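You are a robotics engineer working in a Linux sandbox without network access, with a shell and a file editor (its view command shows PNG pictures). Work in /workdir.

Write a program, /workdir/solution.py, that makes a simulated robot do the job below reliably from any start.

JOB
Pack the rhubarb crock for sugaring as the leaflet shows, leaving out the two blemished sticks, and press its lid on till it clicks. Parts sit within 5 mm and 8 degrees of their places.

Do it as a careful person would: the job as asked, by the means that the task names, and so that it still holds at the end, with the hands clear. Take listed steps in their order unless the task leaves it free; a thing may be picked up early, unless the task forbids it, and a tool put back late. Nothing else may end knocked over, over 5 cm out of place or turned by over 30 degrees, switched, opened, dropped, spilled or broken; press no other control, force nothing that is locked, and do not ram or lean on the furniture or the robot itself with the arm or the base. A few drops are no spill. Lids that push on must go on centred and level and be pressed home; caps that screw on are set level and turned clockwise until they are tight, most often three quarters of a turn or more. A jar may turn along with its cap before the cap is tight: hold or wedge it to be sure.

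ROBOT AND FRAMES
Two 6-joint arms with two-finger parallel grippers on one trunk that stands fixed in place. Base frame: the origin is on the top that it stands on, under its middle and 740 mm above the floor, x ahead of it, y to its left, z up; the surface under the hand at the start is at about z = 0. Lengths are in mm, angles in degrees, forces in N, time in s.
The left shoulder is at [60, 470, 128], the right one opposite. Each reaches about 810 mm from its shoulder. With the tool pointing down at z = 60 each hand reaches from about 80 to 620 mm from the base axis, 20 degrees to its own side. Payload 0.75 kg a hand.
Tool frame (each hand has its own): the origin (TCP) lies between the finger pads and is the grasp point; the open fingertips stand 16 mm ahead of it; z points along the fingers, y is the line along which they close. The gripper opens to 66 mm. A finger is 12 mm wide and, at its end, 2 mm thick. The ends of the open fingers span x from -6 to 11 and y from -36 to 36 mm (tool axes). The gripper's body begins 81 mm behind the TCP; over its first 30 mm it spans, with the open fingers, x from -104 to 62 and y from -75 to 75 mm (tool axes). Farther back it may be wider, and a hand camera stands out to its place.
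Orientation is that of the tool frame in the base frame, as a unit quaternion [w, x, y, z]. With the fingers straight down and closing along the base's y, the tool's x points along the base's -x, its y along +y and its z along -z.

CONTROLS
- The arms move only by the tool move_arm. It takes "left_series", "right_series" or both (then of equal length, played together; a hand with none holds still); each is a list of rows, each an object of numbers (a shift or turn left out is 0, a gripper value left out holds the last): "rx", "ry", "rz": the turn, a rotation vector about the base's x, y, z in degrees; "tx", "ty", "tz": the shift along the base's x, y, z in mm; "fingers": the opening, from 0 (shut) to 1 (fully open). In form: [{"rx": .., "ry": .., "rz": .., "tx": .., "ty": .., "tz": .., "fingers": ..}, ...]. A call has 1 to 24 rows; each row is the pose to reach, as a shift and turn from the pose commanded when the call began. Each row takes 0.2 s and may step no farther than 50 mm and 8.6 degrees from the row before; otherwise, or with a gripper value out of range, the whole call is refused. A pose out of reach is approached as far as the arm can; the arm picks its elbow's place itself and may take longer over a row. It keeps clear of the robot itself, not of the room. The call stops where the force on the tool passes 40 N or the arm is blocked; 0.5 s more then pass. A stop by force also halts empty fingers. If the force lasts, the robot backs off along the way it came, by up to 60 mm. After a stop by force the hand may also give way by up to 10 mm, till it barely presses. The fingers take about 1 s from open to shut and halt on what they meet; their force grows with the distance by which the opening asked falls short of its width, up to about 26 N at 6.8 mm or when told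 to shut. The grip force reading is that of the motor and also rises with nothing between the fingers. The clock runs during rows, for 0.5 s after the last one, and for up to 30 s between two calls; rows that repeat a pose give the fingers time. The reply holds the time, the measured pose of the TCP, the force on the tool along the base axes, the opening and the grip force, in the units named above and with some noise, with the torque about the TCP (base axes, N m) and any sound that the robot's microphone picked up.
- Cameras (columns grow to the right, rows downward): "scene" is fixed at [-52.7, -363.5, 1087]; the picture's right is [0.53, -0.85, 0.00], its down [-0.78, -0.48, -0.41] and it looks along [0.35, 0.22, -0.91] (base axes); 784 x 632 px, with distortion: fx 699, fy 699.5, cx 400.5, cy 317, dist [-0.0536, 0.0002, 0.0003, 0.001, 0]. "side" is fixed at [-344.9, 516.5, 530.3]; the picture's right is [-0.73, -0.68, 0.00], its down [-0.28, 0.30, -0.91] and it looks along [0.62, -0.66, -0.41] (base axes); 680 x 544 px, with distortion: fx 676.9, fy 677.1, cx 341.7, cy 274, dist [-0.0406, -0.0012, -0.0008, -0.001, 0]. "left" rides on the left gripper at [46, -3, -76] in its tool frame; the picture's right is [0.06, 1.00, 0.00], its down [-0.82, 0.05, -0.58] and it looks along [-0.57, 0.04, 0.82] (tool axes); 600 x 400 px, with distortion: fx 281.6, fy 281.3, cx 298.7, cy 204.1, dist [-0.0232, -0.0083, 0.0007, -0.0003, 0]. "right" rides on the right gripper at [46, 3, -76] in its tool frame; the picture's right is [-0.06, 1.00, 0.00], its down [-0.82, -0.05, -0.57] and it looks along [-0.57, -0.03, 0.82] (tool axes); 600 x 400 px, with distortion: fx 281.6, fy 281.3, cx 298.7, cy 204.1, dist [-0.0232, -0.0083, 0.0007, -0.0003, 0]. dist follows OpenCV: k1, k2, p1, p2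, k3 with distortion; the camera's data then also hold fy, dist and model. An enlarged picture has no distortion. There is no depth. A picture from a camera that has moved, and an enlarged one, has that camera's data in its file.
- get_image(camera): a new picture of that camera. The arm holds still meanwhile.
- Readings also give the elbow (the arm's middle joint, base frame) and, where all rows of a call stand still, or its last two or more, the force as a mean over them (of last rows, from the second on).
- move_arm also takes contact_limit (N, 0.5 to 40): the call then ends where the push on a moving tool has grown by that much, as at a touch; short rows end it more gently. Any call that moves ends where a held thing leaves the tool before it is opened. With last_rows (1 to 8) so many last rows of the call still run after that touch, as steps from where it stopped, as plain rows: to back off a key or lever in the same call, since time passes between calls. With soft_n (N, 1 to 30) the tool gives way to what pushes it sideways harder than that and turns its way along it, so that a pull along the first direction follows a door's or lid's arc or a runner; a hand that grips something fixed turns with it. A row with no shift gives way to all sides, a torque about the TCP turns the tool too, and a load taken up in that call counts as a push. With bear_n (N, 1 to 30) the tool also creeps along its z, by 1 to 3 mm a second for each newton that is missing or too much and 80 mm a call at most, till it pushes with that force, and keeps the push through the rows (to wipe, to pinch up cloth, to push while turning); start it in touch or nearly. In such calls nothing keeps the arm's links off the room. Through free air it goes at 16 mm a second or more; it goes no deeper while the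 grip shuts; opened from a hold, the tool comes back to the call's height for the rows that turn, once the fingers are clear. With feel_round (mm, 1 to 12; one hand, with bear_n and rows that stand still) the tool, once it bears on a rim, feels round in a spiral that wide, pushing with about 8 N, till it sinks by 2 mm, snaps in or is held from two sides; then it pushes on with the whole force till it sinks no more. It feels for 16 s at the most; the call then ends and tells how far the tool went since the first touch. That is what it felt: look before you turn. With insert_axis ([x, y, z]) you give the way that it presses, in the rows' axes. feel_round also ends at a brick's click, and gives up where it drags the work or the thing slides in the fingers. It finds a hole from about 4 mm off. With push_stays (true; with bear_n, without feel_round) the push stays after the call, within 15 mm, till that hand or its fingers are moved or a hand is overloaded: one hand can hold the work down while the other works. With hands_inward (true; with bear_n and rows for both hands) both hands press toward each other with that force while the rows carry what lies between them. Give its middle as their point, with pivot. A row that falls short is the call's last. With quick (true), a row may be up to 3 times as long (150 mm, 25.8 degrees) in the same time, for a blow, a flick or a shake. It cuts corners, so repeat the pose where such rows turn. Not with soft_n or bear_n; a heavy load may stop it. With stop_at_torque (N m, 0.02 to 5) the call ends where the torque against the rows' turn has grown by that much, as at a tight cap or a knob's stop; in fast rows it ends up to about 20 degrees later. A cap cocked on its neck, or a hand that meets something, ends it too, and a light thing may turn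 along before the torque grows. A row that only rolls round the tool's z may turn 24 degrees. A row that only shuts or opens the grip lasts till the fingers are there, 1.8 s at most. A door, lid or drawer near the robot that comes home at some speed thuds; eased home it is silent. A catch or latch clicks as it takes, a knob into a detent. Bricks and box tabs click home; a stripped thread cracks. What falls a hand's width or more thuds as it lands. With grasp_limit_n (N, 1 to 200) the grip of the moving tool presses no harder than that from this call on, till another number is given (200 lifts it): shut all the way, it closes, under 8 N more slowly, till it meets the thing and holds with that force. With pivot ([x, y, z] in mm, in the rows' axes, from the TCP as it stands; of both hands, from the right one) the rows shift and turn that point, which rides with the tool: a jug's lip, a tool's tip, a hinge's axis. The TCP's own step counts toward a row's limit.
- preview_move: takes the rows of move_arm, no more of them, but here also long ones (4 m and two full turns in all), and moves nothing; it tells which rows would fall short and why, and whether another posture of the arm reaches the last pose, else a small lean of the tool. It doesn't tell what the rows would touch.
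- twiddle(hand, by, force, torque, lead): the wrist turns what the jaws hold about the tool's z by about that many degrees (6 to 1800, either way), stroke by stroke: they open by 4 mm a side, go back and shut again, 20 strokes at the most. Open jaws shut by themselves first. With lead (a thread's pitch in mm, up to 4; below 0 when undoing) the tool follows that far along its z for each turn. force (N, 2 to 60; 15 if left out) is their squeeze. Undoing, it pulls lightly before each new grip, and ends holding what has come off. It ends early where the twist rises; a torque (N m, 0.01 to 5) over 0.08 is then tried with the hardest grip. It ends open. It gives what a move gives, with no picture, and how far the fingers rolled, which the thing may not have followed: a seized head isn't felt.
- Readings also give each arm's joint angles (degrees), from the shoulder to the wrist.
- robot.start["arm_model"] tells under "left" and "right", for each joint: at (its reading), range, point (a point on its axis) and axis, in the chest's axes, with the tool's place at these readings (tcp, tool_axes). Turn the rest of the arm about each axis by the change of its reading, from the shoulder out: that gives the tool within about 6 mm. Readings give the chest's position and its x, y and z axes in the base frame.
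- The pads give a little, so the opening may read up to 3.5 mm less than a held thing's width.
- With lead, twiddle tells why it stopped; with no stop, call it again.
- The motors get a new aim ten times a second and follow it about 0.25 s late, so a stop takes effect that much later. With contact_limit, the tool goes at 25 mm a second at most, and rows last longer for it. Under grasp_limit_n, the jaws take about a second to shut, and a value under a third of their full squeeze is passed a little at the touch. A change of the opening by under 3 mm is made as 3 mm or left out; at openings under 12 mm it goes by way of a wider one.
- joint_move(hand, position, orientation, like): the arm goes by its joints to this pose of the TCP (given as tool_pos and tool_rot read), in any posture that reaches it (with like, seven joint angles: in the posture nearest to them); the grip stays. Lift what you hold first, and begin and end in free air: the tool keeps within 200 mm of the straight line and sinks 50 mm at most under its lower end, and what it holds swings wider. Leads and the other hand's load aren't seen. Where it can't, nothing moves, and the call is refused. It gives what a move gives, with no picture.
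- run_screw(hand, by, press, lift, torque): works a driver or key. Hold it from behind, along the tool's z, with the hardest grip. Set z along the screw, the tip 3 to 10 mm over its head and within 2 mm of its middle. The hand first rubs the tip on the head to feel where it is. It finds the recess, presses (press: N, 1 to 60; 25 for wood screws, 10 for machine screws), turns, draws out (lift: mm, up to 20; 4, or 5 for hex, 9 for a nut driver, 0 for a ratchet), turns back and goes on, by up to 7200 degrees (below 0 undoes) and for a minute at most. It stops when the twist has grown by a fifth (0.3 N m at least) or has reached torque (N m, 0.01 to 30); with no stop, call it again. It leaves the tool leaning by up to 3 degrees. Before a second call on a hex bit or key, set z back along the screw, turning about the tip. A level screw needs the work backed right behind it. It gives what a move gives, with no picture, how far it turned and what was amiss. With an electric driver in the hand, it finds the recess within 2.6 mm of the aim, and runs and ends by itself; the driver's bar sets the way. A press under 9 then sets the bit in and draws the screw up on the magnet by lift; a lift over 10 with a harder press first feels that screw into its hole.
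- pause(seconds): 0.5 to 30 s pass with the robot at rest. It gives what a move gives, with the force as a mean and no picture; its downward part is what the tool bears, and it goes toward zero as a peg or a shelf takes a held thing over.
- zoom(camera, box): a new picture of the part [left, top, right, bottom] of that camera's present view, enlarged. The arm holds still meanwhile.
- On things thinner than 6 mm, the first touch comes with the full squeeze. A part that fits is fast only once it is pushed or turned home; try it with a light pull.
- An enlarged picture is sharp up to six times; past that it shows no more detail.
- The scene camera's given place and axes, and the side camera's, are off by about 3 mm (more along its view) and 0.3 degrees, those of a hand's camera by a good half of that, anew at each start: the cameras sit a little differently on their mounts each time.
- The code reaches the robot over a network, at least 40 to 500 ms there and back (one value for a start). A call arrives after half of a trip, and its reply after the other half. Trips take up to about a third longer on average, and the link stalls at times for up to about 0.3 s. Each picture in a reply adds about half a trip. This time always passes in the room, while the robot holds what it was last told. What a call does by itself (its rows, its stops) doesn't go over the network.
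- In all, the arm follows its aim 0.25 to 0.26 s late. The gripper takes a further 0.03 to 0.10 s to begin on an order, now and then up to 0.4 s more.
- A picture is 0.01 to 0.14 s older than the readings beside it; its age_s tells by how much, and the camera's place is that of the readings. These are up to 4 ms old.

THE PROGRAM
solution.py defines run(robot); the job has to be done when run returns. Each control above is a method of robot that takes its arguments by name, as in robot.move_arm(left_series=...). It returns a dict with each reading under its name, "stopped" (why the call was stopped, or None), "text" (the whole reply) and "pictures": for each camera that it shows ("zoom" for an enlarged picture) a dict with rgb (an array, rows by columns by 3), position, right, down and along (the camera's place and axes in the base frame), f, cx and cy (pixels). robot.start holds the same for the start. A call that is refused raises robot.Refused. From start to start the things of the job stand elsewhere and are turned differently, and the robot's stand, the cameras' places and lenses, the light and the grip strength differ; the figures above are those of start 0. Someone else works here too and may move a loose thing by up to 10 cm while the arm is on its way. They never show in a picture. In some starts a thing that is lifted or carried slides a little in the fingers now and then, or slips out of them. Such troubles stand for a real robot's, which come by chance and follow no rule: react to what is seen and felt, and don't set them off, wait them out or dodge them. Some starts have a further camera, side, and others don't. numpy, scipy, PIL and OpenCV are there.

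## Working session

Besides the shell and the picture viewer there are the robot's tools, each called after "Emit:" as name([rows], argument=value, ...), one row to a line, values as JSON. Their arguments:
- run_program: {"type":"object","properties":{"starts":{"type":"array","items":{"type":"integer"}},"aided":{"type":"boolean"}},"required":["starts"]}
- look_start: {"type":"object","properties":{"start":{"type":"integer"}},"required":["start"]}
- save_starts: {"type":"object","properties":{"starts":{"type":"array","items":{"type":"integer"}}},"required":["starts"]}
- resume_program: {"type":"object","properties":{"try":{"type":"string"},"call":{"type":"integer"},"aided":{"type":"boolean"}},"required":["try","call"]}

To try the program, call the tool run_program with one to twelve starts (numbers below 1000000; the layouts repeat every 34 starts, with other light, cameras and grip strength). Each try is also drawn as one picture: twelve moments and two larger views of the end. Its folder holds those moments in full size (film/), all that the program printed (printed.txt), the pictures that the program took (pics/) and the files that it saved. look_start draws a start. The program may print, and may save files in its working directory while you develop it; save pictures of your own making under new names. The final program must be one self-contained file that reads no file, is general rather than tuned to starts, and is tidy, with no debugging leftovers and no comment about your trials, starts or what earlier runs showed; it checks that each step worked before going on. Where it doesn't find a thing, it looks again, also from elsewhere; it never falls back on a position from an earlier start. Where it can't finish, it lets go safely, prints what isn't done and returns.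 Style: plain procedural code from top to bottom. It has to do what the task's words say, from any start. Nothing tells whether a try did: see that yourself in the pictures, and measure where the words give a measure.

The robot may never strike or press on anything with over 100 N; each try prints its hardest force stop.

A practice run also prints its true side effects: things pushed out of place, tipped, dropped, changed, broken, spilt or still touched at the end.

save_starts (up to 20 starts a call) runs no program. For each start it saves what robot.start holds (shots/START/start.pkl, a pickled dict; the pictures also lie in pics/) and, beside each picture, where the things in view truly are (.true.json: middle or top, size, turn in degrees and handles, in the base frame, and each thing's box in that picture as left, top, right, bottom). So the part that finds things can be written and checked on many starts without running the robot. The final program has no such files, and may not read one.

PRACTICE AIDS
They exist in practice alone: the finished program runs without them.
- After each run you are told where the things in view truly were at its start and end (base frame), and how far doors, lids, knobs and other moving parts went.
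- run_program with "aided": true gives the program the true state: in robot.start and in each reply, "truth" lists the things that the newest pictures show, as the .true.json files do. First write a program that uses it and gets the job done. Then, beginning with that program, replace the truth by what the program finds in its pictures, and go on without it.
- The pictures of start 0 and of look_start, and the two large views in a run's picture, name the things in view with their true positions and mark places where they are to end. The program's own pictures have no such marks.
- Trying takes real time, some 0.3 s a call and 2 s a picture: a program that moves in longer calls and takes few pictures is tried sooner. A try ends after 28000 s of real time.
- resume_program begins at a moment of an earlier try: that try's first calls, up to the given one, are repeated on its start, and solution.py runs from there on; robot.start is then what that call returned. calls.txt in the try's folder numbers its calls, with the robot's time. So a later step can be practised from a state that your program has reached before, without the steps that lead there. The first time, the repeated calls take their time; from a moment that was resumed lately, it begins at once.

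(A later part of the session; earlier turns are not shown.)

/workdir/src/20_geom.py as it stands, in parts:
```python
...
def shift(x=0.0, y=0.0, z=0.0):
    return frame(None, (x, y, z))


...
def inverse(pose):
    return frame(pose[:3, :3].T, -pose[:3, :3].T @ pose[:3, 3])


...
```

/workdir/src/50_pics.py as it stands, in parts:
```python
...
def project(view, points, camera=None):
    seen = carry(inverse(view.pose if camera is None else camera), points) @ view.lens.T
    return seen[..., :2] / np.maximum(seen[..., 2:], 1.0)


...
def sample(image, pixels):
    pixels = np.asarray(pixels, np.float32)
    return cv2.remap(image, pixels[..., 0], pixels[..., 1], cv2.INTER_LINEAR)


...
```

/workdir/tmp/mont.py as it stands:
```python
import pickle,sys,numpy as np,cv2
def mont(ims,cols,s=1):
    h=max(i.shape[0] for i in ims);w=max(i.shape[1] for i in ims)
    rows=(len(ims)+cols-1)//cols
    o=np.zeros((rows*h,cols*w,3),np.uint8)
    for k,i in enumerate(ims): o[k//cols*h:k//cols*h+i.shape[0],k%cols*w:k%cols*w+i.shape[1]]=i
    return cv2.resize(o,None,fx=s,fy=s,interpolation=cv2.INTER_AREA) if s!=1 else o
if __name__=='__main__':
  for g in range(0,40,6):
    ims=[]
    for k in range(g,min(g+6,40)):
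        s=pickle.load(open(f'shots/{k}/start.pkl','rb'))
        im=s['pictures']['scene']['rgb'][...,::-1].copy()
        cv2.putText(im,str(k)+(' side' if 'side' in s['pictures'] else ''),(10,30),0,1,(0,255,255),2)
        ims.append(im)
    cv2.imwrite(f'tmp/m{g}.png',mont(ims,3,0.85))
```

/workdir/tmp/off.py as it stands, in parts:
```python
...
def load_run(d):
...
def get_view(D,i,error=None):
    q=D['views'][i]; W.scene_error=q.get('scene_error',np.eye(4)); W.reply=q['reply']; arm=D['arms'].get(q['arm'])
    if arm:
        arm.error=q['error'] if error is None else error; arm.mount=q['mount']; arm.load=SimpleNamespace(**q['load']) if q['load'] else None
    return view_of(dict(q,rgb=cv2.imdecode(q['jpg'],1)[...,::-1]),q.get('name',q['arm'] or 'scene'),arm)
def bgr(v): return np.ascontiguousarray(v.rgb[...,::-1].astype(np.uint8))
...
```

```bash
cd /workdir && cat src/80_steps.py src/90_run.py
```

```text
# ---------------------------------------------------------------- taking and laying down

def refit(part, views, guess, reach):
    """Updates the pose of a part that lies on the bench, and of a stick also which side is up."""
    if part.kind == 'stick':
        fit = fit_stick(views, guess, (0, 180), np.array([30, 30, 2, 15, 2, 20]), reach)
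        fit.share *= is_sound(*shade_of(views[0], fit.pose))
    else:
        fit = fit_part(views, part.kind, guess, LEVEL + (0, 0, 1, 0, 0, 0), reach)
    note('refit', part.kind, fit.share, gap(part.pose, fit.pose), bulge_of(views[-1], fit.pose) if part.kind == 'stick' else '')
    if fit.share < 0.45:
        raise Trouble(f'the {part.kind} is not where it was')
    part.pose = fit.pose
    if part.kind == 'stick' and part.roll != 90:
        part.roll = 180 if bulge_of(views[-1], fit.pose) < 0.35 else 0


def holds(arm, part):
    return -7 < width(arm) - GRIPS[part.kind][1] < 4


def check_load(arm):
    """Measures how the part lies in the hand. A stick that feels narrow is gripped on its side."""
    part, tool = arm.load, tool_pose(arm)
    if not holds(arm, part):
        raise Trouble(f'the {part.kind} slipped out of the fingers')
    view = look_at(arm, part)
    if part.kind == 'stick':
        for other in W.parts:
            if other is not part and other.kind in ('stick', 'blemished', 'crock', 'weight'):
                hide(view, carry(other.pose, part_points(other.kind)))
        part.roll = 90 if width(arm) < STICK_HEIGHT - 0.5 else 180 * (part.roll == 180)
        fit = fit_stick([view], tool @ part.held, {part.roll, wrap(-part.roll)}, np.array([5, 1, 1.2, 8, 3, 2]), 8)
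    else:
        fit = fit_part([view], part.kind, tool @ part.held, np.array([4, 4, 3, 3, 3, 6]), 8)
    note('load', part.kind, fit.share, gap(HAND @ part.held, HAND @ inverse(tool) @ fit.pose), part.roll, width(arm))
    if fit.share < 0.4:
        raise Trouble(f'the {part.kind} does not lie in the hand as it should')
    part.held = inverse(tool) @ fit.pose


def close_on(arm, part):
    """Shuts the fingers on a part, which they centre, and a stick also square to themselves."""
    set_fingers(arm, 0)
    if not holds(arm, part):
        raise Trouble(f'the fingers missed the {part.kind}')
    held = HAND @ inverse(tool_pose(arm)) @ part.pose
    if part.kind == 'stick':
        way = held[:3, 0] * np.sign(held[0, 0])
        held = shift(*held[:3, 3]) @ turn(y=-np.degrees(np.arctan2(way[2], way[0])))
    held[1, 3] = 0
    arm.load, part.held = part, inverse(HAND) @ held


def let_go(arm, opening):
    """Opens the fingers, and notes where the load stays."""
    if arm.load:
        arm.load.pose, arm.load = tool_pose(arm) @ arm.load.held, None
    set_fingers(arm, opening)


def rise(arm, height=70):
    """Draws the hand back the way that it points, and up."""
    pose = tool_pose(arm)
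    way = np.array([0, 0, 1]) - pose[:3, 2]
    slide(arm, shift(*(height * way / np.linalg.norm(way))) @ pose, 15)


def take(part, grip):
    """Looks at a part, grips it and lifts it. False if it lies otherwise than the grip was planned for."""
    arm, planned = grip.arm, part.pose
    if not arm.sightings:
        tune(arm)
        return False
    part.failed.append(grip)
    make_way(arm)
    travel(arm, look_pose(part, grip.pose), FULL_OPENING)
    views, place = [look_at(arm, part, 30)], (*planned[:2, 3], yaw_of(planned))
    refit(part, views, resting(*place) if part.kind == 'stick' else shift(z=-planned[2, 3]) @ planned, 20)
    cramped = apart(part.pose, planned) > 5 and rate_grip(arm, part, grip.pose, grip.opening)[0] < min(grip.room, 6) - 4
    if cramped or grip.purpose not in (None, purpose_of(part)):
        return False
    above = part.pose @ grip.pose @ shift(z=30) @ HAND
    slide(arm, above, opening=max(grip.opening, 38))
    settle(arm, above, 1.5, 2)
    refit(part, views + [look_at(arm, part)], part.pose, 5)
    goal = part.pose @ grip.pose @ HAND
    slide(arm, goal @ shift(z=-18), 8, grip.opening)
    settle(arm, goal @ shift(z=-18), 1.5, 2)
    if not descend(arm, goal) or presses(arm):
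        short = gap(goal, tool_pose(arm))[2]
        if short > 8:
            raise Trouble(f'the hand did not get down to the {part.kind}')
        goal = shift(z=short + 1.5) @ goal
        slide(arm, goal)
    settle(arm, goal, 1.1, 4)
    note('grip', gap(tool_pose(arm), goal), W.reply[arm.name + '_force'])
    close_on(arm, part)
    part.home = tool_pose(arm) @ part.held
    rise(arm, 85)
    check_load(arm)
    part.failed = []
    return True


def put_down(arm, pose):
    """Lays the load on the bench and draws back."""
    part, goal = arm.load, pose @ inverse(arm.load.held)
    travel(arm, shift(z=50) @ goal)
    slide(arm, shift(z=6) @ goal, 12)
    settle(arm, shift(z=1) @ goal, 1.0, 3)
    let_go(arm, width(arm) + 14)
    part.pose = pose
    rise(arm)


def turn_over(arm):
    """Stands the held stick on its end, and grips it anew so that it can be laid flat side down."""
    stick = arm.load
    path, turned = plan_turn(arm, stick)
    travel(arm, shift(z=45) @ path[0])
    settle(arm, shift(z=45) @ path[0], 1.5, 3)
    slide(arm, shift(z=5) @ path[0], 8)
    settle(arm, shift(z=-0.5) @ path[0], 1.0, 4)
    let_go(arm, 50)
    stick.pose, stick.roll = turned, 0
    if follow(arm, path[1:]):
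        raise Trouble('the hand was stopped while it turned a stick over')
    settle(arm, path[-1], 1.2, 4)
    close_on(arm, stick)
    slide(arm, shift(z=50) @ path[-1], 15)
    check_load(arm)


def free_hands():
    """After a mishap: lays down what a hand still holds, and lifts the hands clear."""
    for arm in (W.right, W.left):
        part = arm.load
        if part and holds(arm, part):
            slide(arm, drawn_in(arm, tool_pose(arm)) if tool_pose(arm)[2, 3] > 140 else shift(z=85) @ tool_pose(arm), 15)
            put_down(arm, free_spot(arm, part) if part.kind == 'stick' else part.home)
        elif tool_pose(arm)[2, 3] < 130:
            arm.load = None
            set_fingers(arm, max(width(arm), min(width(arm) + 6, 40)))
            rise(arm, 80)
        arm.load = None


# ---------------------------------------------------------------- the crock

def crock_frame(layer=0):
    """The crock's frame, turned so that a layer's sticks lie along its x axis."""
    return the('crock').pose @ turn(z=90 * layer)


def floor_of(layer):
    """The height at which a layer lies; the weight is the third."""
    return CROCK_FLOOR + GRID_THICK + layer * STICK_HEIGHT


def face_crock():
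    """Of the crock's four like poses, chooses the one that suits the right arm best."""
    def price(pose):
        hands = [pose @ turn(z=yaw) @ shift(-END_GRIP, side, z) @ HAND
                 for yaw in (0, 90) for side in (-20, 20) for z in (70, 130)]
        return max(abs(polar(W.right, hand)[5]) - 5 * min(room_at(W.right, hand, 30), 10) for hand in hands)

    the('crock').pose = min(map(crock_frame, range(4)), key=price)


def fit_crock():
    """A picture of the crock from where the right hand is, and the crock's pose in it."""
    arm, crock = W.right, the('crock')
    view = look(arm, carry(crock.pose, slab(150, 150, 1, 30, CROCK_HEIGHT)))
    if arm.load:
        hide(view, carry(view.tool @ arm.load.held, part_points(arm.load.kind) * 1.04))
    fit = locate(view, 'crock', shift(z=-crock.pose[2, 3]) @ crock.pose, np.array([30, 30, 1, 0, 0, 15]))
    note('crock', fit.share, gap(crock.pose, fit.pose)[[0, 1, 2, 5]])
    if fit.share < 0.4:
        raise Trouble('the crock is not where it was')
    return view, fit.pose


def go_above(layer):
    """Takes the right hand to where it sees all of the crock, along the layer's sticks if it can."""
    make_way(W.right)
    for k in (0, 1, -1, 2):
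        pose = viewpoint(W.right, carry(crock_frame(), (0, 0, CROCK_HEIGHT)), yaw_of(crock_frame(layer + k)), 190)
        if pose is not None:
            return travel(W.right, pose, FULL_OPENING)
    raise Trouble('the crock is out of reach')


def view_crock(layer=0):
    """Measures the crock and the grid's stem from above, and returns the picture."""
    for _ in range(3):
        go_above(layer)
        before = the('crock').pose
        view, the('crock').pose = fit_crock()
        if apart(before, the('crock').pose) < 12:
            break
    stem = fit_part([view], 'stem', crock_frame() @ shift(z=CROCK_FLOOR), np.array([5, 5, 0, 0, 0, 0]), 6)
    if stem.share > 0.6 and apart(stem.pose, crock_frame()) < 7:
        W.stem = inverse(crock_frame()) @ stem.pose
    report('top', stem.share, stem_place())
    return view


def stem_place(layer=0):
    """How far the stem stands from the crock's middle, along and across the layer."""
    return (turn(z=-90 * layer) @ W.stem)[:2, 3]


def is_in_place(view, kind, z):
    """Whether the picture shows the part level at that height in the middle of the crock."""
    place = crock_frame() @ shift(z=z)
    fit = fit_part([view], kind, place, np.array([5, 5, 6, 4, 4, 8]), 8)
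    miss = gap(place, fit.pose)
    note('in place', kind, fit.share, miss)
    return fit.share > 0.45 and np.linalg.norm(miss[:3]) < 7 and np.linalg.norm(miss[3:]) < 8


def is_covered(view, layer, side, half_width=5):
    """Whether a stick of the layer lies that far to the side: it is red, and even along its length."""
    strip = [[(x, side + y, floor_of(layer) + STICK_HEIGHT / 2) for x in range(-38, 39)]
             for y in range(-half_width, half_width + 1)]
    pixels = project(view, carry(crock_frame(layer), strip))
    red, uneven = (sample(view.red, pixels) > 0.3).mean(), np.abs(np.diff(sample(view.light, pixels).mean(0))).mean()
    note('covered', side, red, uneven * 10)
    return red > 0.7 and uneven < 0.055


def on_rim(view, layer):
    """The end and the side at which a stick of the layer rests on the crock's rim, or None."""
    sides = np.arange(-50, 51)
    for end, least in ((-1, 0.12), (1, 0.4)):
        rim = [[(end * x, side, CROCK_HEIGHT) for side in sides] for x in (51, 53, 55)]
        red = (sample(view.red, project(view, carry(crock_frame(layer), rim))) > least).all(0)
        if red.sum() > 5:
            return end, np.median(sides[red])
    return None


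def packed(part):
    """Lets go of the right hand's load in the crock, and draws the hand straight up."""
    let_go(W.right, GRIPS[part.kind][1] + (5 if part.kind == 'stick' else 18))
    forget(part)
    pose = tool_pose(W.right)
    slide(W.right, shift(z=115 - min(pose[2, 3], 75)) @ pose, 12)


# ---------------------------------------------------------------- grid, weight and lid

def fetch(kind):
    """Takes the grid, the weight or the lid with the right hand, and carries it over the crock."""
    view_crock()
    for _ in range(4):
        grip = best_grip(W.right, the(kind))
        if not grip:
            raise Trouble(f'the {kind} is out of reach')
        if take(the(kind), grip):
            travel(W.right, over_crock(100))
            return check_load(W.right)
    raise Trouble(f'the {kind} could not be picked up')


def over_crock(z, place=(0, 0)):
    """The right hand's pose that holds its load level at that height and place in the crock."""
    arm = W.right
    poses = [crock_frame() @ shift(*place, z) @ turn(z=90 * k) @ inverse(arm.load.held) for k in range(4)]
    return min(poses, key=lambda pose: abs(wrap(yaw_of(pose @ DOWN) - yaw_of(crock_frame()) - 40))
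               - 5 * min(joint_room(arm, shift(z=110 - z) @ pose), 15))


def lower(z, place=(0, 0), within=None):
    """Lowers the right hand's load to that height in the crock, and there corrects its place if asked to."""
    arm, goal = W.right, over_crock(z, place)
    if not descend(arm, goal) or not holds(arm, arm.load):
        raise Trouble(f'the {arm.load.kind} did not go down into its place')
    if within:
        settle(arm, goal, within)


def seat_grid():
    fetch('grid')
    lower(CROCK_HEIGHT + 8, within=1.0)
    lower(CROCK_HEIGHT - 10)
    lower(CROCK_FLOOR + 8, within=0.9)
    lower(CROCK_FLOOR)
    packed(the('grid'))
    if not any(is_in_place(view_crock(layer), 'grid', CROCK_FLOOR) for layer in (0, 1)):
        raise Trouble('the grid does not lie in its place')
    W.wanted['grid'] = 0


def tune_at_crock():
    """Refines the right arm's errors on the grid in the crock, where they matter most."""
    grid = SimpleNamespace(kind='grid', pose=crock_frame() @ shift(z=CROCK_FLOOR))
    if sight(W.right, grid, [(yaw_of(crock_frame(layer)), 185) for layer in (0, 1)], 12.0):
        view_crock()
        W.stem = inverse(crock_frame()) @ grid.pose


def seat_weight():
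    fetch('weight')
    stem, stem_top = stem_place(), CROCK_FLOOR + STEM_TOP
    lower(stem_top + 7, stem, within=0.9)
    lower(stem_top - 10, stem)
    lower(floor_of(2) + 7, 0.7 * stem)
    lower(floor_of(2) + 1, 0.7 * stem)
    packed(the('weight'))
    if not any(is_in_place(view_crock(layer), 'weight', floor_of(2)) for layer in (0, 1)):
        raise Trouble('the weight does not lie in its place')
    W.wanted['weight'] = 0


def close_lid():
    arm, home = W.right, CROCK_HEIGHT - LID_OVERLAP
    fetch('lid')
    lower(CROCK_HEIGHT + 7, within=0.9)
    for z in np.arange(home + 4, home - 12, -2):
        stopped = slide(arm, over_crock(z), 3)
        note('lid', z, stopped, gap(tool_pose(arm), over_crock(48)), W.reply['right_force'], W.reply.get('heard'))
        if stopped or 'snap' in str(W.reply.get('heard')):
            break
    if 'snap' not in str(W.reply.get('heard')):
        raise Trouble('the lid did not click')
    packed(the('lid'))
    go_above(0)
    if not is_in_place(look(arm), 'lid', home):
        raise Trouble('the lid does not sit level on the crock')
    W.wanted['lid'] = 0


# ---------------------------------------------------------------- the sticks

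def next_grip():
    """A stick and a grip on it: one that serves at once if there is any, else one to move the stick by."""
    sticks = sorted(parts_of('stick'), key=lambda stick: (len(stick.failed), apart(stick.pose, crock_frame())))
    for stick in sticks:
        grip = len(stick.failed) == len(sticks[0].failed) and best_grip(W.right, stick, purpose_of(stick))
        if grip:
            return stick, grip
    for stick in sticks:
        grips = list(filter(None, (best_grip(arm, stick) for arm in (W.right, W.left))))
        if grips:
            return stick, min(grips, key=lambda grip: grip.price)
    raise Trouble('no stick is in reach')


def stick_in_hand(layer):
    """Gets a sound stick into the right hand, held by its end with its flat side down."""
    for _ in range(16):
        stick, grip = next_grip()
        note('stick', grip.arm.name, grip.purpose, ps(stick.pose), grip.price)
        if grip.purpose == 'crock':
            view_crock(layer)
        if not take(stick, grip):
            continue
        held = HAND @ stick.held
        note('held', ps(held), stick.roll)
        if grip.purpose == purpose_of(stick) == 'crock' and abs(held[0, 3] - END_GRIP) < 3 and tilt_of(held) < 7:
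            return stick
        if grip.purpose == purpose_of(stick) == 'turn':
            turn_over(grip.arm)
        put_down(grip.arm, free_spot(grip.arm, stick))
    raise Trouble('no stick could be picked up')


def stick_ahead(arm):
    """How far the held stick's middle is ahead of the fingers. Its cut face tells if it has slid."""
    view, known = look_at(arm, arm.load), (HAND @ arm.load.held)[0, 3]
    fit = fit_part([view], 'cut', view.tool @ arm.load.held, np.array([8, 1.5, 0, 6, 0, 0]), 8)
    seen = (HAND @ inverse(view.tool) @ fit.pose)[0, 3]
    report('hover', fit.share, known, seen)
    if abs(seen - known) > 3 or not holds(arm, arm.load):
        raise Trouble('a stick slid in the fingers')
    return (seen + known) / 2


def lay_stick(layer, side, tips):
    """Lets a stick into the crock, that far to the side and with the fingertips at that height."""
    arm = W.right
    stick = stick_in_hand(layer)
    side += stem_place(layer)[1] / 2

    def hand(back, z):
        return crock_frame(layer) @ shift(-back, side, z) @ HAND

    travel(arm, hand(END_GRIP, 110))
    slide(arm, hand(END_GRIP, 90))
    if apart(fit_crock()[1], crock_frame()) > 12:
        raise Trouble('the crock is not where it was')
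    for back in stick_ahead(arm) - np.array([0.5, 3, 5]):
        slide(arm, hand(back, 88), 10)
        settle(arm, hand(back, 84), 1.5, 2)
        slide(arm, hand(back, 72), 6)
        settle(arm, hand(back, 69), 1.0, 4)
        if descend(arm, hand(back, 51)):
            break
    else:
        raise Trouble('a stick did not go down into the crock')
    if tips + 12 < 48:
        slide(arm, hand(back, tips + 12), 6)
        settle(arm, hand(back, tips + 12), 1.2, 2)
    settle(arm, hand(back, tips), 1.1, 4)
    note('release', gap(tool_pose(arm), hand(back, tips)), width(arm))
    packed(stick)
    check_stick(layer, side)
    W.wanted['stick'] -= 1


def check_stick(layer, side):
    """Checks that a stick lies in its lane, and pushes it in if one end has stayed on the rim."""
    for _ in range(4):
        view = view_crock(layer)
        caught = on_rim(view, layer)
        if caught:
            push_in(layer, *caught)
        elif any(is_covered(view, layer, side + aside) for aside in (0, -4, 4)):
            return
    raise Trouble('a stick does not lie in its place')


def push_in(layer, end, side):
    """Pushes a stick's end off the rim with the shut fingers."""
    arm = W.right
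    note('PUSH IN', end, side)

    def hand(out, z):
        return crock_frame(layer) @ shift(end * out, side, z) @ HAND

    travel(arm, hand(80, 100), 4)
    slide(arm, hand(80, CROCK_HEIGHT + 6), 10)
    settle(arm, hand(80, CROCK_HEIGHT + 4), 1.2, 3)
    slide(arm, hand(57, CROCK_HEIGHT + 4), 3)
    slide(arm, hand(70, 100), 10)


def spread_sticks(layer):
    """Pushes a layer's first two sticks out to the walls, with a finger on each side of the stem."""
    arm, tips = W.right, floor_of(layer) + 7

    def hand(side, z):
        return crock_frame(1 - layer) @ shift(side, 0, z) @ HAND

    for out in (24, 25, 26):
        view_crock(layer)
        middle = stem_place(1 - layer)[0] / 2
        travel(arm, hand(middle, 100), 36)
        settle(arm, hand(middle, 85), 1.2, 4)
        slide(arm, hand(middle, tips + 14), 10)
        settle(arm, hand(middle, tips + 12), 1.2, 3)
        if not descend(arm, hand(middle, tips)):
            raise Trouble('the fingers did not go down between the sticks')
        for side in (1, -1):
            slide(arm, hand(side * (out - 3), tips), 4)
            settle(arm, hand(side * out, tips), 1.0, 4)
            note('pushed', gap(tool_pose(arm), hand(side * out, tips)))
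        slide(arm, hand(0, tips + 7), 10)
        slide(arm, hand(0, 100))
        view = view_crock(layer)
        if all(is_covered(view, layer, 40 * side) and not is_covered(view, layer, 26 * side, 1) for side in (1, -1)):
            return
    raise Trouble('the first two sticks do not lie at the walls')


# ---------------------------------------------------------------- the job

def begin(robot):
    W.robot, W.reply, W.parts, W.scene_error, W.stem = robot, robot.start, [], np.eye(4), np.eye(4)
    W.wanted = {'board': 1, 'crock': 1, 'grid': 1, 'stick': 8, 'weight': 1, 'lid': 1}
    W.casts = {name: cast_of(picture) for name, picture in robot.start['pictures'].items()}
    W.right, W.left = new_arm('right'), new_arm('left')
    new_part('mast foot', np.eye(4))
    new_part('mast', shift(z=90) @ turn(y=-15))
    for arm in (W.right, W.left):
        new_part('arm foot', shift(*arm.shoulder[:2]))


def job():
    """The steps in their order, each with its name and arguments."""
    steps = [('finding the parts', survey), ('calibrating the arm', tune, W.right), ('facing the crock', face_crock),
             ('the grid', seat_grid), ('calibrating at the crock', tune_at_crock)]
    for layer in (0, 1):
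        name, floor = f'layer {layer + 1}', floor_of(layer)
        steps += [(name, lay_stick, layer, side, max(floor + 7, 25)) for side in (-20.5, 20.5)]
        steps += [(name, spread_sticks, layer)]
        steps += [(name, lay_stick, layer, side, floor + 17.5) for side in (-18.2, 18.2)]
    return steps + [('the weight', seat_weight), ('the lid', close_lid)]


def persist(step, *arguments):
    """Does a step; after a mishap it frees the hands, finds the parts anew and tries again."""
    for tries_left in range(5, -1, -1):
        try:
            return step(*arguments)
        except (Trouble, W.robot.Refused) as trouble:
            note('TROUBLE', trouble)
            if not tries_left:
                raise
        free_hands()
        survey()


def run(robot):
    begin(robot)
    steps = job()
    try:
        while steps:
            note('STEP', steps[0][0], steps[0][2:] if steps[0][1] is not tune else '')
            persist(*steps[0][1:])
            steps.pop(0)
        print('The crock is packed and its lid has clicked.')
    except Exception as trouble:
        note_exception()
        print(f'Stopped: {trouble}. Not done:', ', '.join(dict.fromkeys(step[0] for step in steps)))
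    try:
        free_hands()
        park(W.right)
    except (Trouble, robot.Refused) as trouble:
        print(f'The hands could not be parked: {trouble}')
```

```bash
cd /workdir && cat tmp/dev.py tmp/ed.py tmp/off.py tmp/chk.py tmp/sh.py tmp/lg.py; ls tmp runs
```

```text
# development helpers
import pickle, time, os
LOG=[]
def say(*a):
    with open('dev.txt','a') as f: print(*a,file=f)
np.set_printoptions(precision=2,suppress=True,linewidth=200)
class Spy:
    def __init__(s,r): s._r=r; s.start=r.start; s.Refused=r.Refused; s.n=0; s.truth={}
    def __getattr__(s,name):
        f=getattr(s._r,name)
        def g(**k):
            r=f(**k); s.n+=1
            if r.get('truth'): s.truth=r['truth']
            LOG.append((s.n,name,k,{a:b for a,b in r.items() if a!='pictures'}))
            return r
        return g
_view_of=view_of
VIEWS=[]
def view_of(picture,name,arm=None):
    v=_view_of(picture,name,arm)
    q={k:x for k,x in picture.items() if k!='rgb'}
    q.update(name=name,crock=the('crock').pose.copy() if parts_of('crock') else None,scene_error=W.scene_error,jpg=cv2.imencode('.jpg',np.ascontiguousarray(picture['rgb'][...,::-1]),[1,98])[1],call=getattr(W.robot,'n',0),arm=arm.name if arm else None,reply={a:b for a,b in W.reply.items() if a not in('pictures','truth','text')})
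    if arm: q.update(error=arm.error.copy(),mount=arm.mount,load=None if arm.load is None else dict(vars(arm.load)))
    import inspect
    q['where']=[f.function for f in inspect.stack()[1:5]]
    VIEWS.append(q); v.index=len(VIEWS)-1
    return v
def dump():
    pickle.dump(dict(log=LOG,settles=SET,views=VIEWS,start={a:b for a,b in W.robot.start.items() if a!='pictures'}),open('log.pkl','wb'))
_settle=settle
def settle(arm,goal,within,tries=8):
    n=W.robot.n; ok=_settle(arm,goal,within,tries); SET.append((within,tries,W.robot.n-n,ok)); return ok
SET=[]
def truth(n,src=None):
    return [upright(t['centre'][0],t['centre'][1],t['foot_top_z'][0],t['yaw']) for t in (src or W.robot.start['truth']) if t['name']==n]
def ps(T): return np.r_[T[:3,3],yaw_of(T),tilt_of(T)]

KIND={'glass crock':'crock','drain grid':'grid','crock weight':'weight','crock lid':'lid','rhubarb board':'board','sound rhubarb stick':'stick','blemished rhubarb stick':'blemished'}
def note(*a): say(W.robot.n,*[round(float(x),2) if isinstance(x,float) else np.round(x,1) if isinstance(x,np.ndarray) and len(x)<9 else x for x in a])
def note_exception():
    import traceback; say(traceback.format_exc())
def tpose(t): return upright(t['centre'][0],t['centre'][1],t['foot_top_z'][0],t['yaw'])
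def peek(what):
    arm=W.right; c=tool_pose(arm)[:3,3]; name='side' if 'side' in W.robot.start['pictures'] else 'scene'
    first=W.robot.start['pictures'][name]; seen=carry(inverse(camera_pose(first)),c-(0,0,30)); px=seen[:2]/seen[2]*first['f']+(first['cx'],first['cy'])
    size=np.array(first['rgb'].shape[1::-1]); span=size/3.5; corner=np.clip(px-span/2,0,size-span)
    view_of(W.robot.zoom(camera=name,box=[int(v) for v in np.r_[corner,corner+span]])['pictures']['zoom'],name)
    say(W.robot.n,'PEEK',what,[(t['centre'],t['yaw'],t['tilt']) for t in W.robot.truth if np.hypot(*(t['centre'][:2]-c[:2]))<50])
def report(what,*more):
    note(what,*more)
    c=[t for t in W.robot.truth if t['name']=='glass crock']
    if not c: return
    C=aligned(tpose(c[0]),the('crock').pose); out=[]
    for t in W.robot.truth:
        p=carry(inverse(C),t['centre'])
        if np.hypot(*p[:2])<60 and t is not c[0]: out.append('%s(%.0f %.0f %.0f y%.0f t%d)'%(KIND.get(t['name'],'?')[:2],*p,wrap(t['yaw']-yaw_of(C),90),t['tilt']))
    say(W.robot.n,'TRUE',what,gap(the('crock').pose,C)[[0,1,5]].round(1),' '.join(out))
_run=run
def run(robot):
    try: _run(Spy(robot))
    finally: dump()
def sub(f,a,b,n=1):
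    s=open(f).read(); assert a in s,(f,a); open(f,'w').write(s.replace(a,b) if n==0 else s.replace(a,b,n))
def between(f,a,b,new):
    s=open(f).read(); i=s.index(a); j=s.index(b,i) if b else len(s); open(f,'w').write(s[:i]+new+s[j:])
H,G,A,M,P,B,L,F,S,R=['/workdir/src/'+n+'.py' for n in '10_head 20_geom 30_arm 40_motion 50_pics 55_body 60_plan 70_find 80_steps 90_run'.split()]
import pickle,glob,sys,numpy as np
sys.path.insert(0,'/workdir/tmp')
exec(''.join(open(f).read() for f in sorted(glob.glob('/workdir/src/*.py'))))
np.set_printoptions(precision=2,suppress=True,linewidth=200)
from mont import mont
W.scene_error=np.eye(4)
def note(*a): pass
def load_start(k):
    W.robot=SimpleNamespace(start=pickle.load(open(f'/workdir/shots/{k}/start.pkl','rb'))); W.reply=W.robot.start
    W.casts={n:cast_of(p) for n,p in W.reply['pictures'].items()}
def ps(T): return np.r_[T[:3,3],yaw_of(T),tilt_of(T)]
def tpose(t): return upright(t['centre'][0],t['centre'][1],t['foot_top_z'][0],t['yaw'])
def load_run(d):
    D=pickle.load(open(d+'/log.pkl','rb')); st=D['start']
    import json
    import os
    st['pictures']={n:dict(json.load(open(f'{d}/pics/000_{n}.json')),rgb=cv2.imread(f'{d}/pics/000_{n}.png')[...,::-1]) for n in ('left','right','scene','side') if os.path.exists(f'{d}/pics/000_{n}.png')}
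    W.casts={n:cast_of(p) for n,p in st['pictures'].items()}; D['idx']={q['call']:i for i,q in enumerate(D['views'])}
    W.robot=SimpleNamespace(start=st); W.reply=st
    D['arms']={n:new_arm(n) for n in ('left','right')}
    return D
def get_view(D,i,error=None):
    q=D['views'][i]; W.scene_error=q.get('scene_error',np.eye(4)); W.reply=q['reply']; arm=D['arms'].get(q['arm'])
    if arm:
        arm.error=q['error'] if error is None else error; arm.mount=q['mount']; arm.load=SimpleNamespace(**q['load']) if q['load'] else None
    return view_of(dict(q,rgb=cv2.imdecode(q['jpg'],1)[...,::-1]),q.get('name',q['arm'] or 'scene'),arm)
def bgr(v): return np.ascontiguousarray(v.rgb[...,::-1].astype(np.uint8))
def draw(im,v,P,col=(0,255,255),closed=True):
    cv2.polylines(im,[np.round(project(v,P)*16).astype(np.int32)],closed,col,1,cv2.LINE_AA,4)
# chk.py prefix : end state from the aided logs
from off import *
for d in sorted(glob.glob('/workdir/runs/'+sys.argv[1]+'*')):
    D=pickle.load(open(d+'/log.pkl','rb')); txt=open(d+'/dev.txt').read()
    T=None
    for n,name,k,r in D['log']:
        t=r.get('truth') or []
        if any(x['name']=='glass crock' for x in t) and sum(x['name'].startswith('sound') for x in t)>=(0 if T is None else 8): T=t
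    if T is None: print(d[-8:],'no truth',open(d+'/printed.txt').read()[-150:].strip(),'| troubles',txt.count('TROUBLE'),'push',txt.count('PUSH'),'stops',sum(1 for l in D['log'] if l[3].get('stopped'))); continue
    C=tpose([t for t in T if t['name']=='glass crock'][0]); c0=tpose([t for t in D['start']['truth'] if t['name']=='glass crock'][0]); out=[]; ok=True
    for t in T:
        p=carry(inverse(C),t['centre']); a=wrap(t['yaw']-yaw_of(C),90)
        if t['name'].startswith('sound'):
            if abs(wrap(t['yaw']-yaw_of(C),180))>45: p=p[[1,0,2]]
            e=np.linalg.norm([p[0],min(abs(abs(p[1])-y) for y in (17.2,39.7)),min(abs(p[2]-z) for z in (20,38))])
        elif t['name'] in('drain grid','crock weight','crock lid'): e=np.linalg.norm(p-(0,0,{'drain grid':40,'crock weight':58,'crock lid':77}[t['name']]))
        else: continue
        out.append((t['name'].split()[-1][:2],e,max(abs(a),t['tilt']))); ok&=e<=5 and out[-1][2]<=8
    print(d[-8:],'OK ' if ok and len(out)==11 else 'BAD',' '.join('%s%.1f/%.0f'%(o[0] if o[0]!='st' else '',*o[1:]) for o in out),'drift %.0f'%apart(C,c0),'| troubles',txt.count('TROUBLE'),'push',txt.count('PUSH'),'stops',sum(1 for l in D['log'] if l[3].get('stopped')),'calls',len(D['log']))
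# sh.py run cols scale calls...   montage of the pictures taken at those calls (or a range a:b, or a function name)
from off import *
D=pickle.load(open('/workdir/runs/'+sys.argv[1]+'/log.pkl','rb'))
ims=[]
for a in sys.argv[4:]:
    for q in D['views']:
        if (a.isdigit() and q['call']==int(a)) or (':' in a and int(a.split(':')[0])<=q['call']<=int(a.split(':')[1])) or a in q['where']:
            im=cv2.imdecode(q['jpg'],1); im=cv2.resize(im,(600,int(600*im.shape[0]/im.shape[1]))); cv2.putText(im,str(q['call']),(5,22),0,0.8,(0,255,255),2); ims.append(im)
cv2.imwrite('/workdir/tmp/a.png',mont(ims,int(sys.argv[2]),float(sys.argv[3])))
import pickle,sys,numpy as np
D=pickle.load(open('/workdir/runs/'+sys.argv[1]+'/log.pkl','rb'))
for n,name,k,r in D['log']:
    if int(sys.argv[2])<=n<=int(sys.argv[3]):
        if name!='move_arm': print(n,name); continue
        a='left' if 'left_series' in k else 'right'; rows=k[a+'_series']
        print(n,r['time_s'],a[0],len(rows),[round(v,2 if c=='fingers' else 1) for c,v in rows[-1].items()],{c:v for c,v in k.items() if 'series' not in c} or '','pos',r[a+'_tool_pos'],'w',r[a+'_width'],r[a+'_grasp_force'],'F',r[a+'_force'],r['stopped'] or '',r.get('sound') or '')
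        if len(sys.argv)>4: print(r['text'])
runs:
003_start2
004_start2
005_start38
005_start4
006_start2
007_start2
008_start2
009_start2
010_start2
011_start102
011_start103
011_start104
011_start105
011_start106
011_start107
011_start108
011_start109
011_start110
011_start111
011_start112
011_start113
012_start136
012_start137
012_start138
012_start139
012_start141
012_start142
012_start143
012_start147
012_start149
012_start155
012_start159
012_start164
013_start170
013_start183
013_start189
013_start193
014_start171
014_start174
014_start181
014_start182
014_start187
014_start197
014_start198
014_start200
014_start202
014_start223

tmp:
a.png
aid.py
b.png
base0.py
cal.py
cal2.py
cal3.py
chk.py
col.py
col2.py
dev.py
ed.py
exp1.py
lag.py
lg.py
loads.pkl
m0.png
m12.png
m18.png
m24.png
m30.png
m36.png
m6.png
mm.py
mont.py
off.py
plan.py
plot.py
prof.pkl
ptest.py
sh.py
t1.py
t10.py
t11.py
t12.py
t13.py
t14.py
t15.py
t16.py
t17.py
t18.py
t19.py
t2.py
t20.py
t21.py
t22.py
t23.py
t24.py
t25.py
t26.py
t27.py
t28.py
t29.py
t3.py
t30.py
t31.py
t32.py
t33.py
t34.py
t4.py
t5.py
t6.py
t7.py
t8.py
t9.py
tab.py
tips.py
tops.pkl
```

```bash
cd /workdir && python3 - <<'E'
import json,glob
for k in range(34):
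    t=json.load(open(f'shots/{k}/pics/000_scene.true.json')) if glob.glob(f'shots/{k}/pics/000_scene.true.json') else None
    if k==0: print(type(t), (t if isinstance(t,list) else list(t.keys()))[:1] if t else None)
    T=t if isinstance(t,list) else t.get('things')
    names={}
    for x in T: names.setdefault(x['name'],[]).append(x)
    print(k,{n:len(v) for n,v in names.items() if n not in('glass crock','drain grid','crock weight','crock lid','rhubarb board','sound rhubarb stick','blemished rhubarb stick')})
E
```

```text
<class 'dict'> ['time_s']
0 {'screw band': 1}
1 {'screw band': 1}
2 {'rhubarb crock leaflet': 1}
3 {'rhubarb crock leaflet': 1}
4 {'rhubarb crock leaflet': 1}
5 {'screw band': 1}
6 {'rhubarb crock leaflet': 1}
7 {'rhubarb crock leaflet': 1}
8 {'rhubarb crock leaflet': 1}
9 {'rhubarb crock leaflet': 1}
10 {'rhubarb crock leaflet': 1}
11 {'rhubarb crock leaflet': 1}
12 {'screw band': 1}
13 {'screw band': 1}
14 {'rhubarb crock leaflet': 1}
15 {'rhubarb crock leaflet': 1}
16 {'screw band': 1}
17 {'rhubarb crock leaflet': 1}
18 {'screw band': 1}
19 {'screw band': 1}
20 {'screw band': 1}
21 {'rhubarb crock leaflet': 1}
22 {'screw band': 1}
23 {'rhubarb crock leaflet': 1}
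24 {'screw band': 1}
25 {'screw band': 1}
26 {'rhubarb crock leaflet': 1}
27 {'glass jar lid': 3, 'filled jam jar': 1}
28 {'rhubarb crock leaflet': 1}
29 {'screw band': 1}
30 {'screw band': 1}
31 {'screw band': 1}
32 {'screw band': 1}
33 {'screw band': 1}
```

View /workdir/shots/32/pics/000_scene.png

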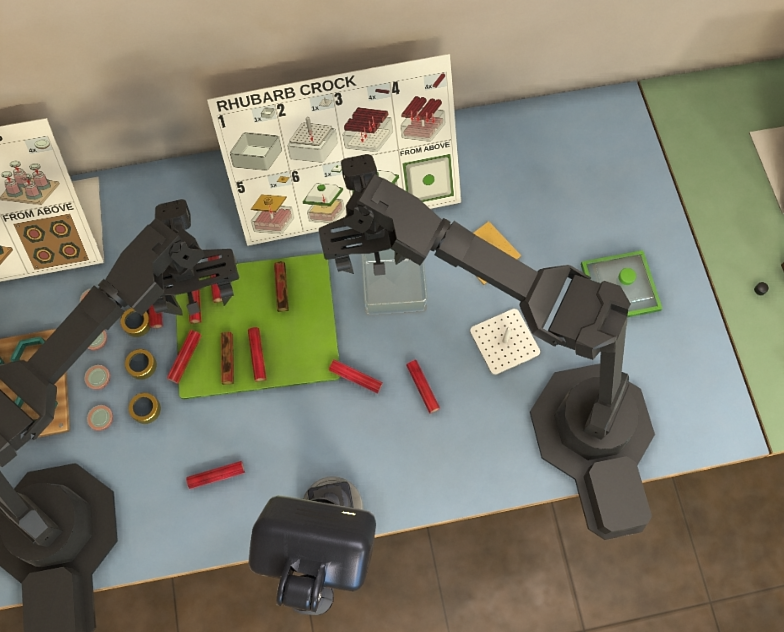

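```bash
cd /workdir/tmp && cat > t35.py <<'E'
from off import *
import os
ims=[]
seen=set()
for d in sorted(glob.glob('/workdir/runs/01[1234]*')):
    k=int(d.split('start')[1])%34
    if k in seen: continue
    D=load_run(d)
    i=[i for i,q in enumerate(D['views']) if q.get('name',q['arm'] or 'scene')=='scene']
    if not i: continue
    seen.add(k)
    v=get_view(D,i[0])
    warp=v.lens@(inverse(v.pose)@shift(z=10)@shift(-40,-740)@np.diag([2,2,1,1]))[:3,[0,1,3]]
    im=cv2.warpPerspective(bgr(v),warp,(360,720),flags=cv2.INTER_LINEAR|cv2.WARP_INVERSE_MAP)
    im=np.ascontiguousarray(im.transpose(1,0,2)[::-1,::-1][60:,20:500])
    cv2.putText(im,str(k),(5,22),0,0.8,(0,255,255),2); ims.append((k,im))
ims=[i for k,i in sorted(ims,key=lambda a:a[0])]
print(len(ims),sorted(seen))
cv2.imwrite('a.png',mont(ims[:16],4,1.0)); cv2.imwrite('b.png',mont(ims[16:],4,1.0))
E
python3 t35.py; python3 - <<'E'
import json
t=json.load(open('/workdir/shots/32/pics/000_scene.true.json'))
for x in t['things']:
    if 'band' in x['name']: print(x)
t=json.load(open('/workdir/shots/27/pics/000_scene.true.json'))
for x in t['things']:
    if 'jar' in x['name']: print(x)
E
```

```text
21 [0, 1, 2, 3, 4, 5, 6, 7, 8, 9, 10, 11, 12, 13, 17, 19, 23, 27, 28, 30, 32]
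{'name': 'screw band', 'centre': [320.0, 300.0, 10.0], 'size': [51.0, 52.0, 20.0], 'yaw': -90.0, 'tilt': 0, 'foot_top_z': [0.0, 21.0], 'box': [124, 349, 157, 379]}
{'name': 'glass jar lid', 'centre': [387.0, 330.0, 8.0], 'size': [44.0, 44.0, 16.0], 'yaw': -90.0, 'tilt': 0, 'foot_top_z': [0.0, 16.0], 'box': [212, 426, 238, 451]}
{'name': 'glass jar lid', 'centre': [463.0, 330.0, 8.0], 'size': [44.0, 44.0, 16.0], 'yaw': -90.0, 'tilt': 0, 'foot_top_z': [0.0, 16.0], 'box': [195, 393, 220, 416]}
{'name': 'glass jar lid', 'centre': [311.0, 330.0, 8.0], 'size': [44.0, 44.0, 16.0], 'yaw': -90.0, 'tilt': 0, 'foot_top_z': [0.0, 16.0], 'box': [231, 461, 256, 487]}
{'name': 'filled jam jar', 'centre': [360.0, 660.0, 37.0], 'size': [60.0, 52.0, 74.0], 'yaw': -69.0, 'tilt': 0, 'foot_top_z': [0.0, 74.0], 'box': [30, 529, 72, 566]}
```

View /workdir/tmp/a.png

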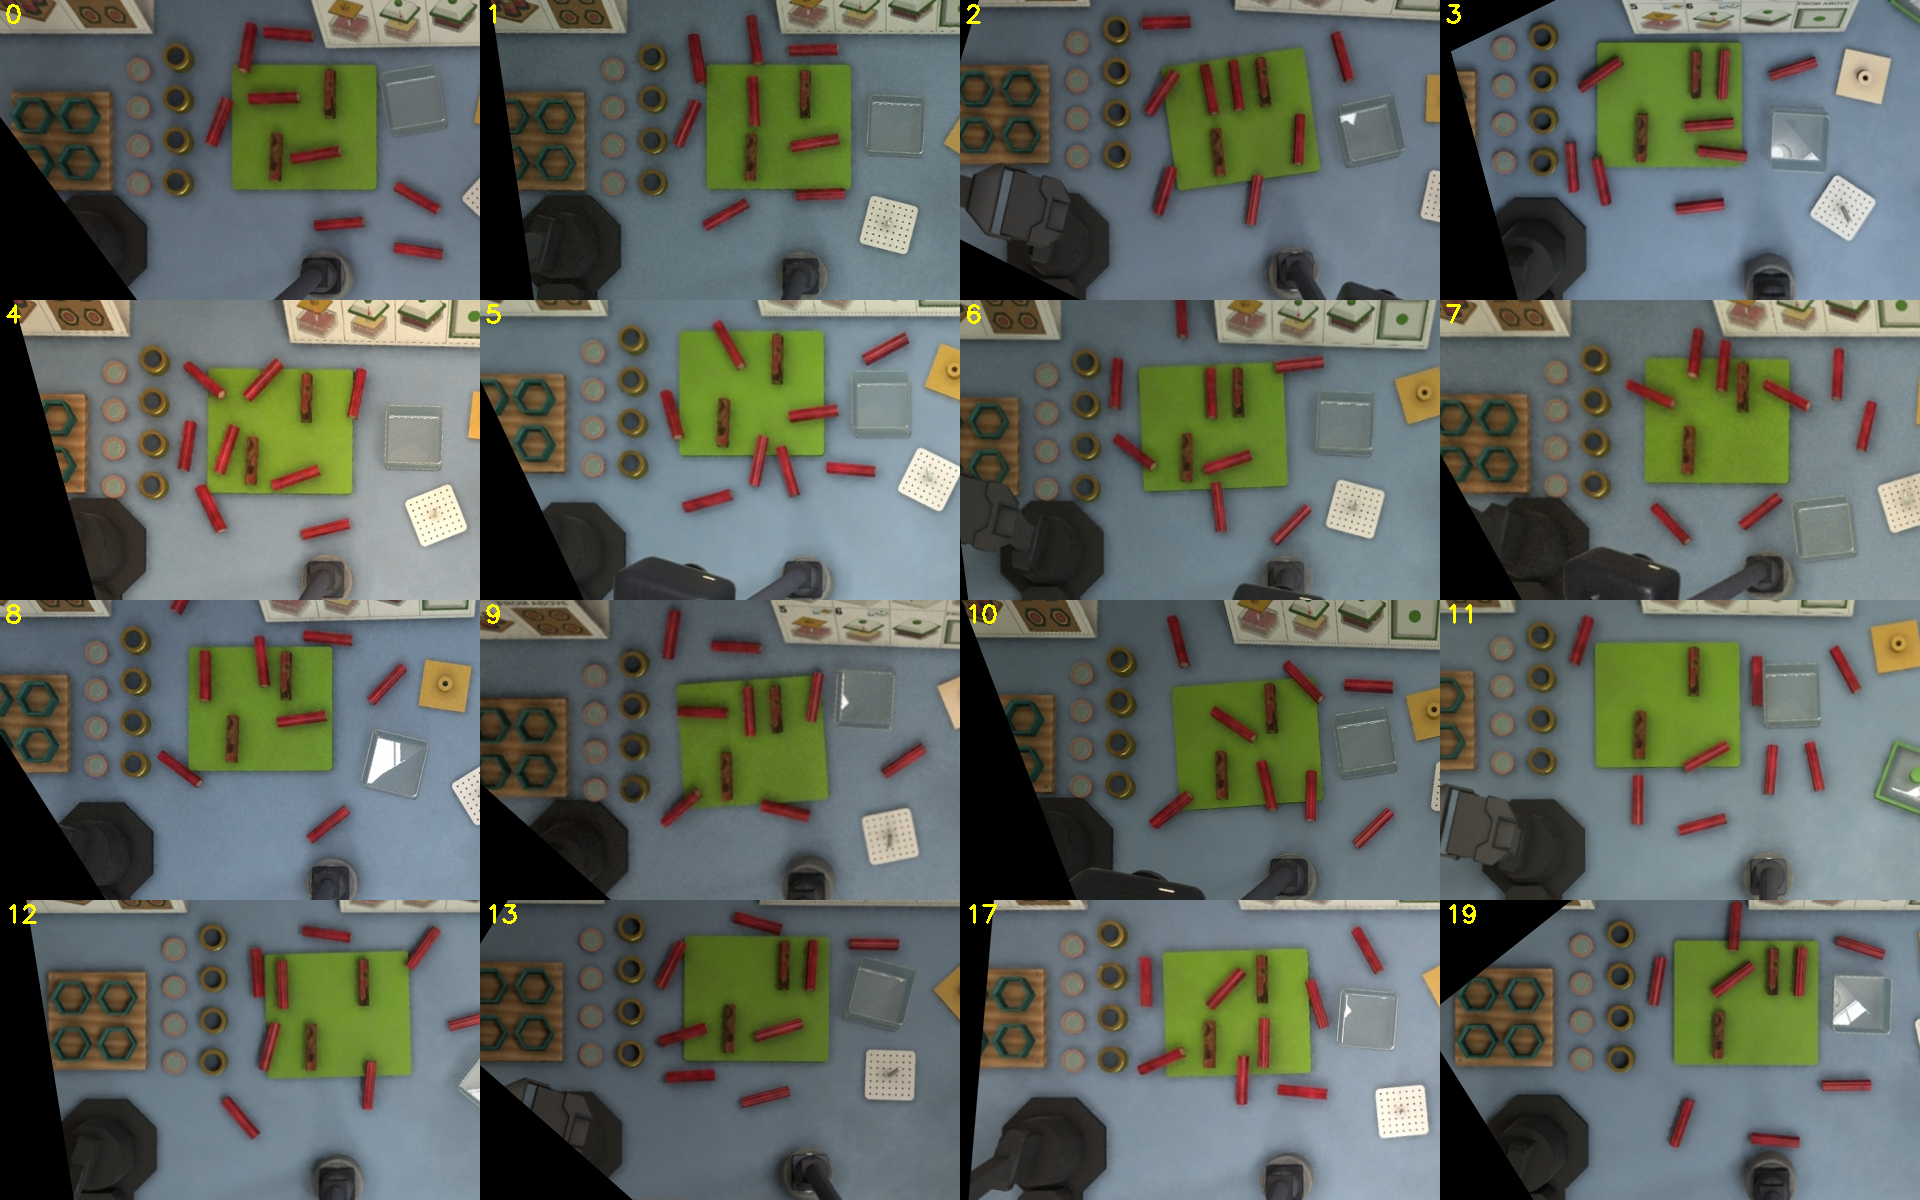

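```bash
cd /workdir/tmp && cat > t36.py <<'E'
from off import *
import os
ims=[]
seen=set()
for d in sorted(glob.glob('/workdir/runs/01[34]*')):
    D=load_run(d)
    i=[i for i,q in enumerate(D['views']) if q.get('name',q['arm'] or 'scene')=='scene']
    v=get_view(D,i[0])
    T=[t for n,name,k,r in D['log'] if n==D['views'][i[0]]['call'] for t in r.get('truth',[]) if 'band' in t['name']]
    allT={tuple(t['centre']):t for n,name,k,r in D['log'] for t in r.get('truth',[]) or [] if 'band' in t['name']}
    print(d[-8:],[t['centre'] for t in T],list(allT))
    if not T: T=list(allT.values())
    if not T: continue
    c=np.array(T[0]['centre'],float)
    P=np.array([(c[0]+r*np.cos(a),c[1]+r*np.sin(a),20) for r in (20,22,24) for a in np.linspace(0,6.28,36)])
    px=project(v,P)[None]
    print('   ',[np.percentile(sample(im,px),(10,50,90)).round(2) for im in (v.red,v.blue,v.light)])
    p=project(v,c).astype(int); im=bgr(v)[max(p[1]-45,0):p[1]+45,max(p[0]-45,0):p[0]+45]
    ims.append(cv2.resize(im,(270,270),interpolation=cv2.INTER_CUBIC))
cv2.imwrite('a.png',mont(ims,7,1.0))
E
python3 t36.py
```

```text
start170 [] [(436.0, 300.0, 10.0), (353.0, 300.0, 10.0), (270.0, 300.0, 10.0), (187.0, 300.0, 10.0)]
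    [array([0.11, 0.15, 0.19]), array([-0.68, -0.48, -0.39]), array([4.57, 4.65, 4.82])]
start183 [] [(320.0, 350.0, 10.0), (237.0, 350.0, 10.0), (403.0, 350.0, 10.0), (486.0, 350.0, 10.0)]
    [array([0.01, 0.14, 0.23]), array([-0.76, -0.52, -0.09]), array([3.81, 4.18, 4.34])]
start189 [] [(403.0, 300.0, 10.0), (486.0, 300.0, 10.0), (320.0, 300.0, 10.0), (237.0, 300.0, 10.0)]
    [array([-0.02,  0.12,  0.18]), array([-0.76, -0.49, -0.06]), array([3.88, 4.22, 4.41])]
start193 [] [(353.0, 350.0, 10.0), (270.0, 350.0, 10.0), (187.0, 350.0, 10.0), (436.0, 350.0, 10.0)]
    [array([0.09, 0.17, 0.19]), array([-0.66, -0.52, -0.26]), array([4.31, 4.39, 4.56])]
start171 [] [(436.0, 300.0, 10.0), (353.0, 300.0, 10.0), (270.0, 300.0, 10.0), (187.0, 300.0, 10.0)]
    [array([-0.11, -0.  ,  0.2 ]), array([-0.55, -0.1 ,  0.07]), array([3.79, 4.54, 4.65])]
start174 [] [(187.0, 350.0, 10.0), (353.0, 350.0, 10.0), (270.0, 350.0, 10.0), (436.0, 350.0, 10.0)]
    [array([0.02, 0.14, 0.19]), array([-0.66, -0.43, -0.13]), array([4.07, 4.28, 4.41])]
start181 [] [(237.0, 450.0, 10.0), (320.0, 450.0, 10.0), (403.0, 450.0, 10.0), (486.0, 450.0, 10.0)]
    [array([-0.04,  0.08,  0.18]), array([-0.61, -0.42, -0.07]), array([4.23, 4.54, 4.69])]
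start182 [] [(486.0, 250.0, 10.0), (403.0, 250.0, 10.0), (320.0, 250.0, 10.0), (237.0, 250.0, 10.0)]
    [array([-0.12, -0.1 ,  0.17]), array([-0.45,  0.06,  0.09]), array([3.99, 4.45, 4.71])]
start187 [] [(237.0, 350.0, 10.0), (320.0, 350.0, 10.0), (403.0, 350.0, 10.0), (486.0, 350.0, 10.0)]
    [array([0.05, 0.14, 0.18]), array([-0.68, -0.46, -0.28]), array([4.33, 4.49, 4.8 ])]
start197 [] [(237.0, 250.0, 10.0), (486.0, 250.0, 10.0), (403.0, 250.0, 10.0), (320.0, 250.0, 10.0)]
    [array([0.11, 0.17, 0.21]), array([-0.66, -0.54, -0.4 ]), array([4.45, 4.51, 4.65])]
start198 [] [(270.0, 300.0, 10.0), (187.0, 300.0, 10.0), (353.0, 300.0, 10.0), (436.0, 300.0, 10.0)]
    [array([-0.09,  0.07,  0.22]), array([-0.74, -0.24,  0.07]), array([4.15, 4.45, 4.56])]
start200 [] [(237.0, 250.0, 10.0), (403.0, 250.0, 10.0), (485.0, 254.0, 10.0), (320.0, 250.0, 10.0), (485.0, 255.0, 10.0)]
    [array([0.02, 0.16, 0.21]), array([-0.72, -0.5 , -0.12]), array([4.24, 4.45, 4.54])]
start202 [] [(403.0, 302.0, 10.0), (486.0, 300.0, 10.0), (320.0, 300.0, 10.0), (237.0, 300.0, 10.0), (404.0, 301.0, 13.0), (405.0, 300.0, 14.0), (408.0, 295.0, 27.0), (401.0, 300.0, 28.0), (399.0, 301.0, 28.0), (400.0, 300.0, 28.0), (402.0, 299.0, 27.0), (404.0, 297.0, 27.0), (441.0, 342.0, 26.0)]
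    [array([0.05, 0.12, 0.23]), array([-0.57, -0.4 , -0.24]), array([4.15, 4.29, 4.52])]
start223 [] [(403.0, 300.0, 10.0), (486.0, 300.0, 10.0), (320.0, 300.0, 10.0), (237.0, 300.0, 10.0)]
    [array([0.11, 0.16, 0.18]), array([-0.73, -0.52, -0.4 ]), array([4.12, 4.31, 4.57])]
```

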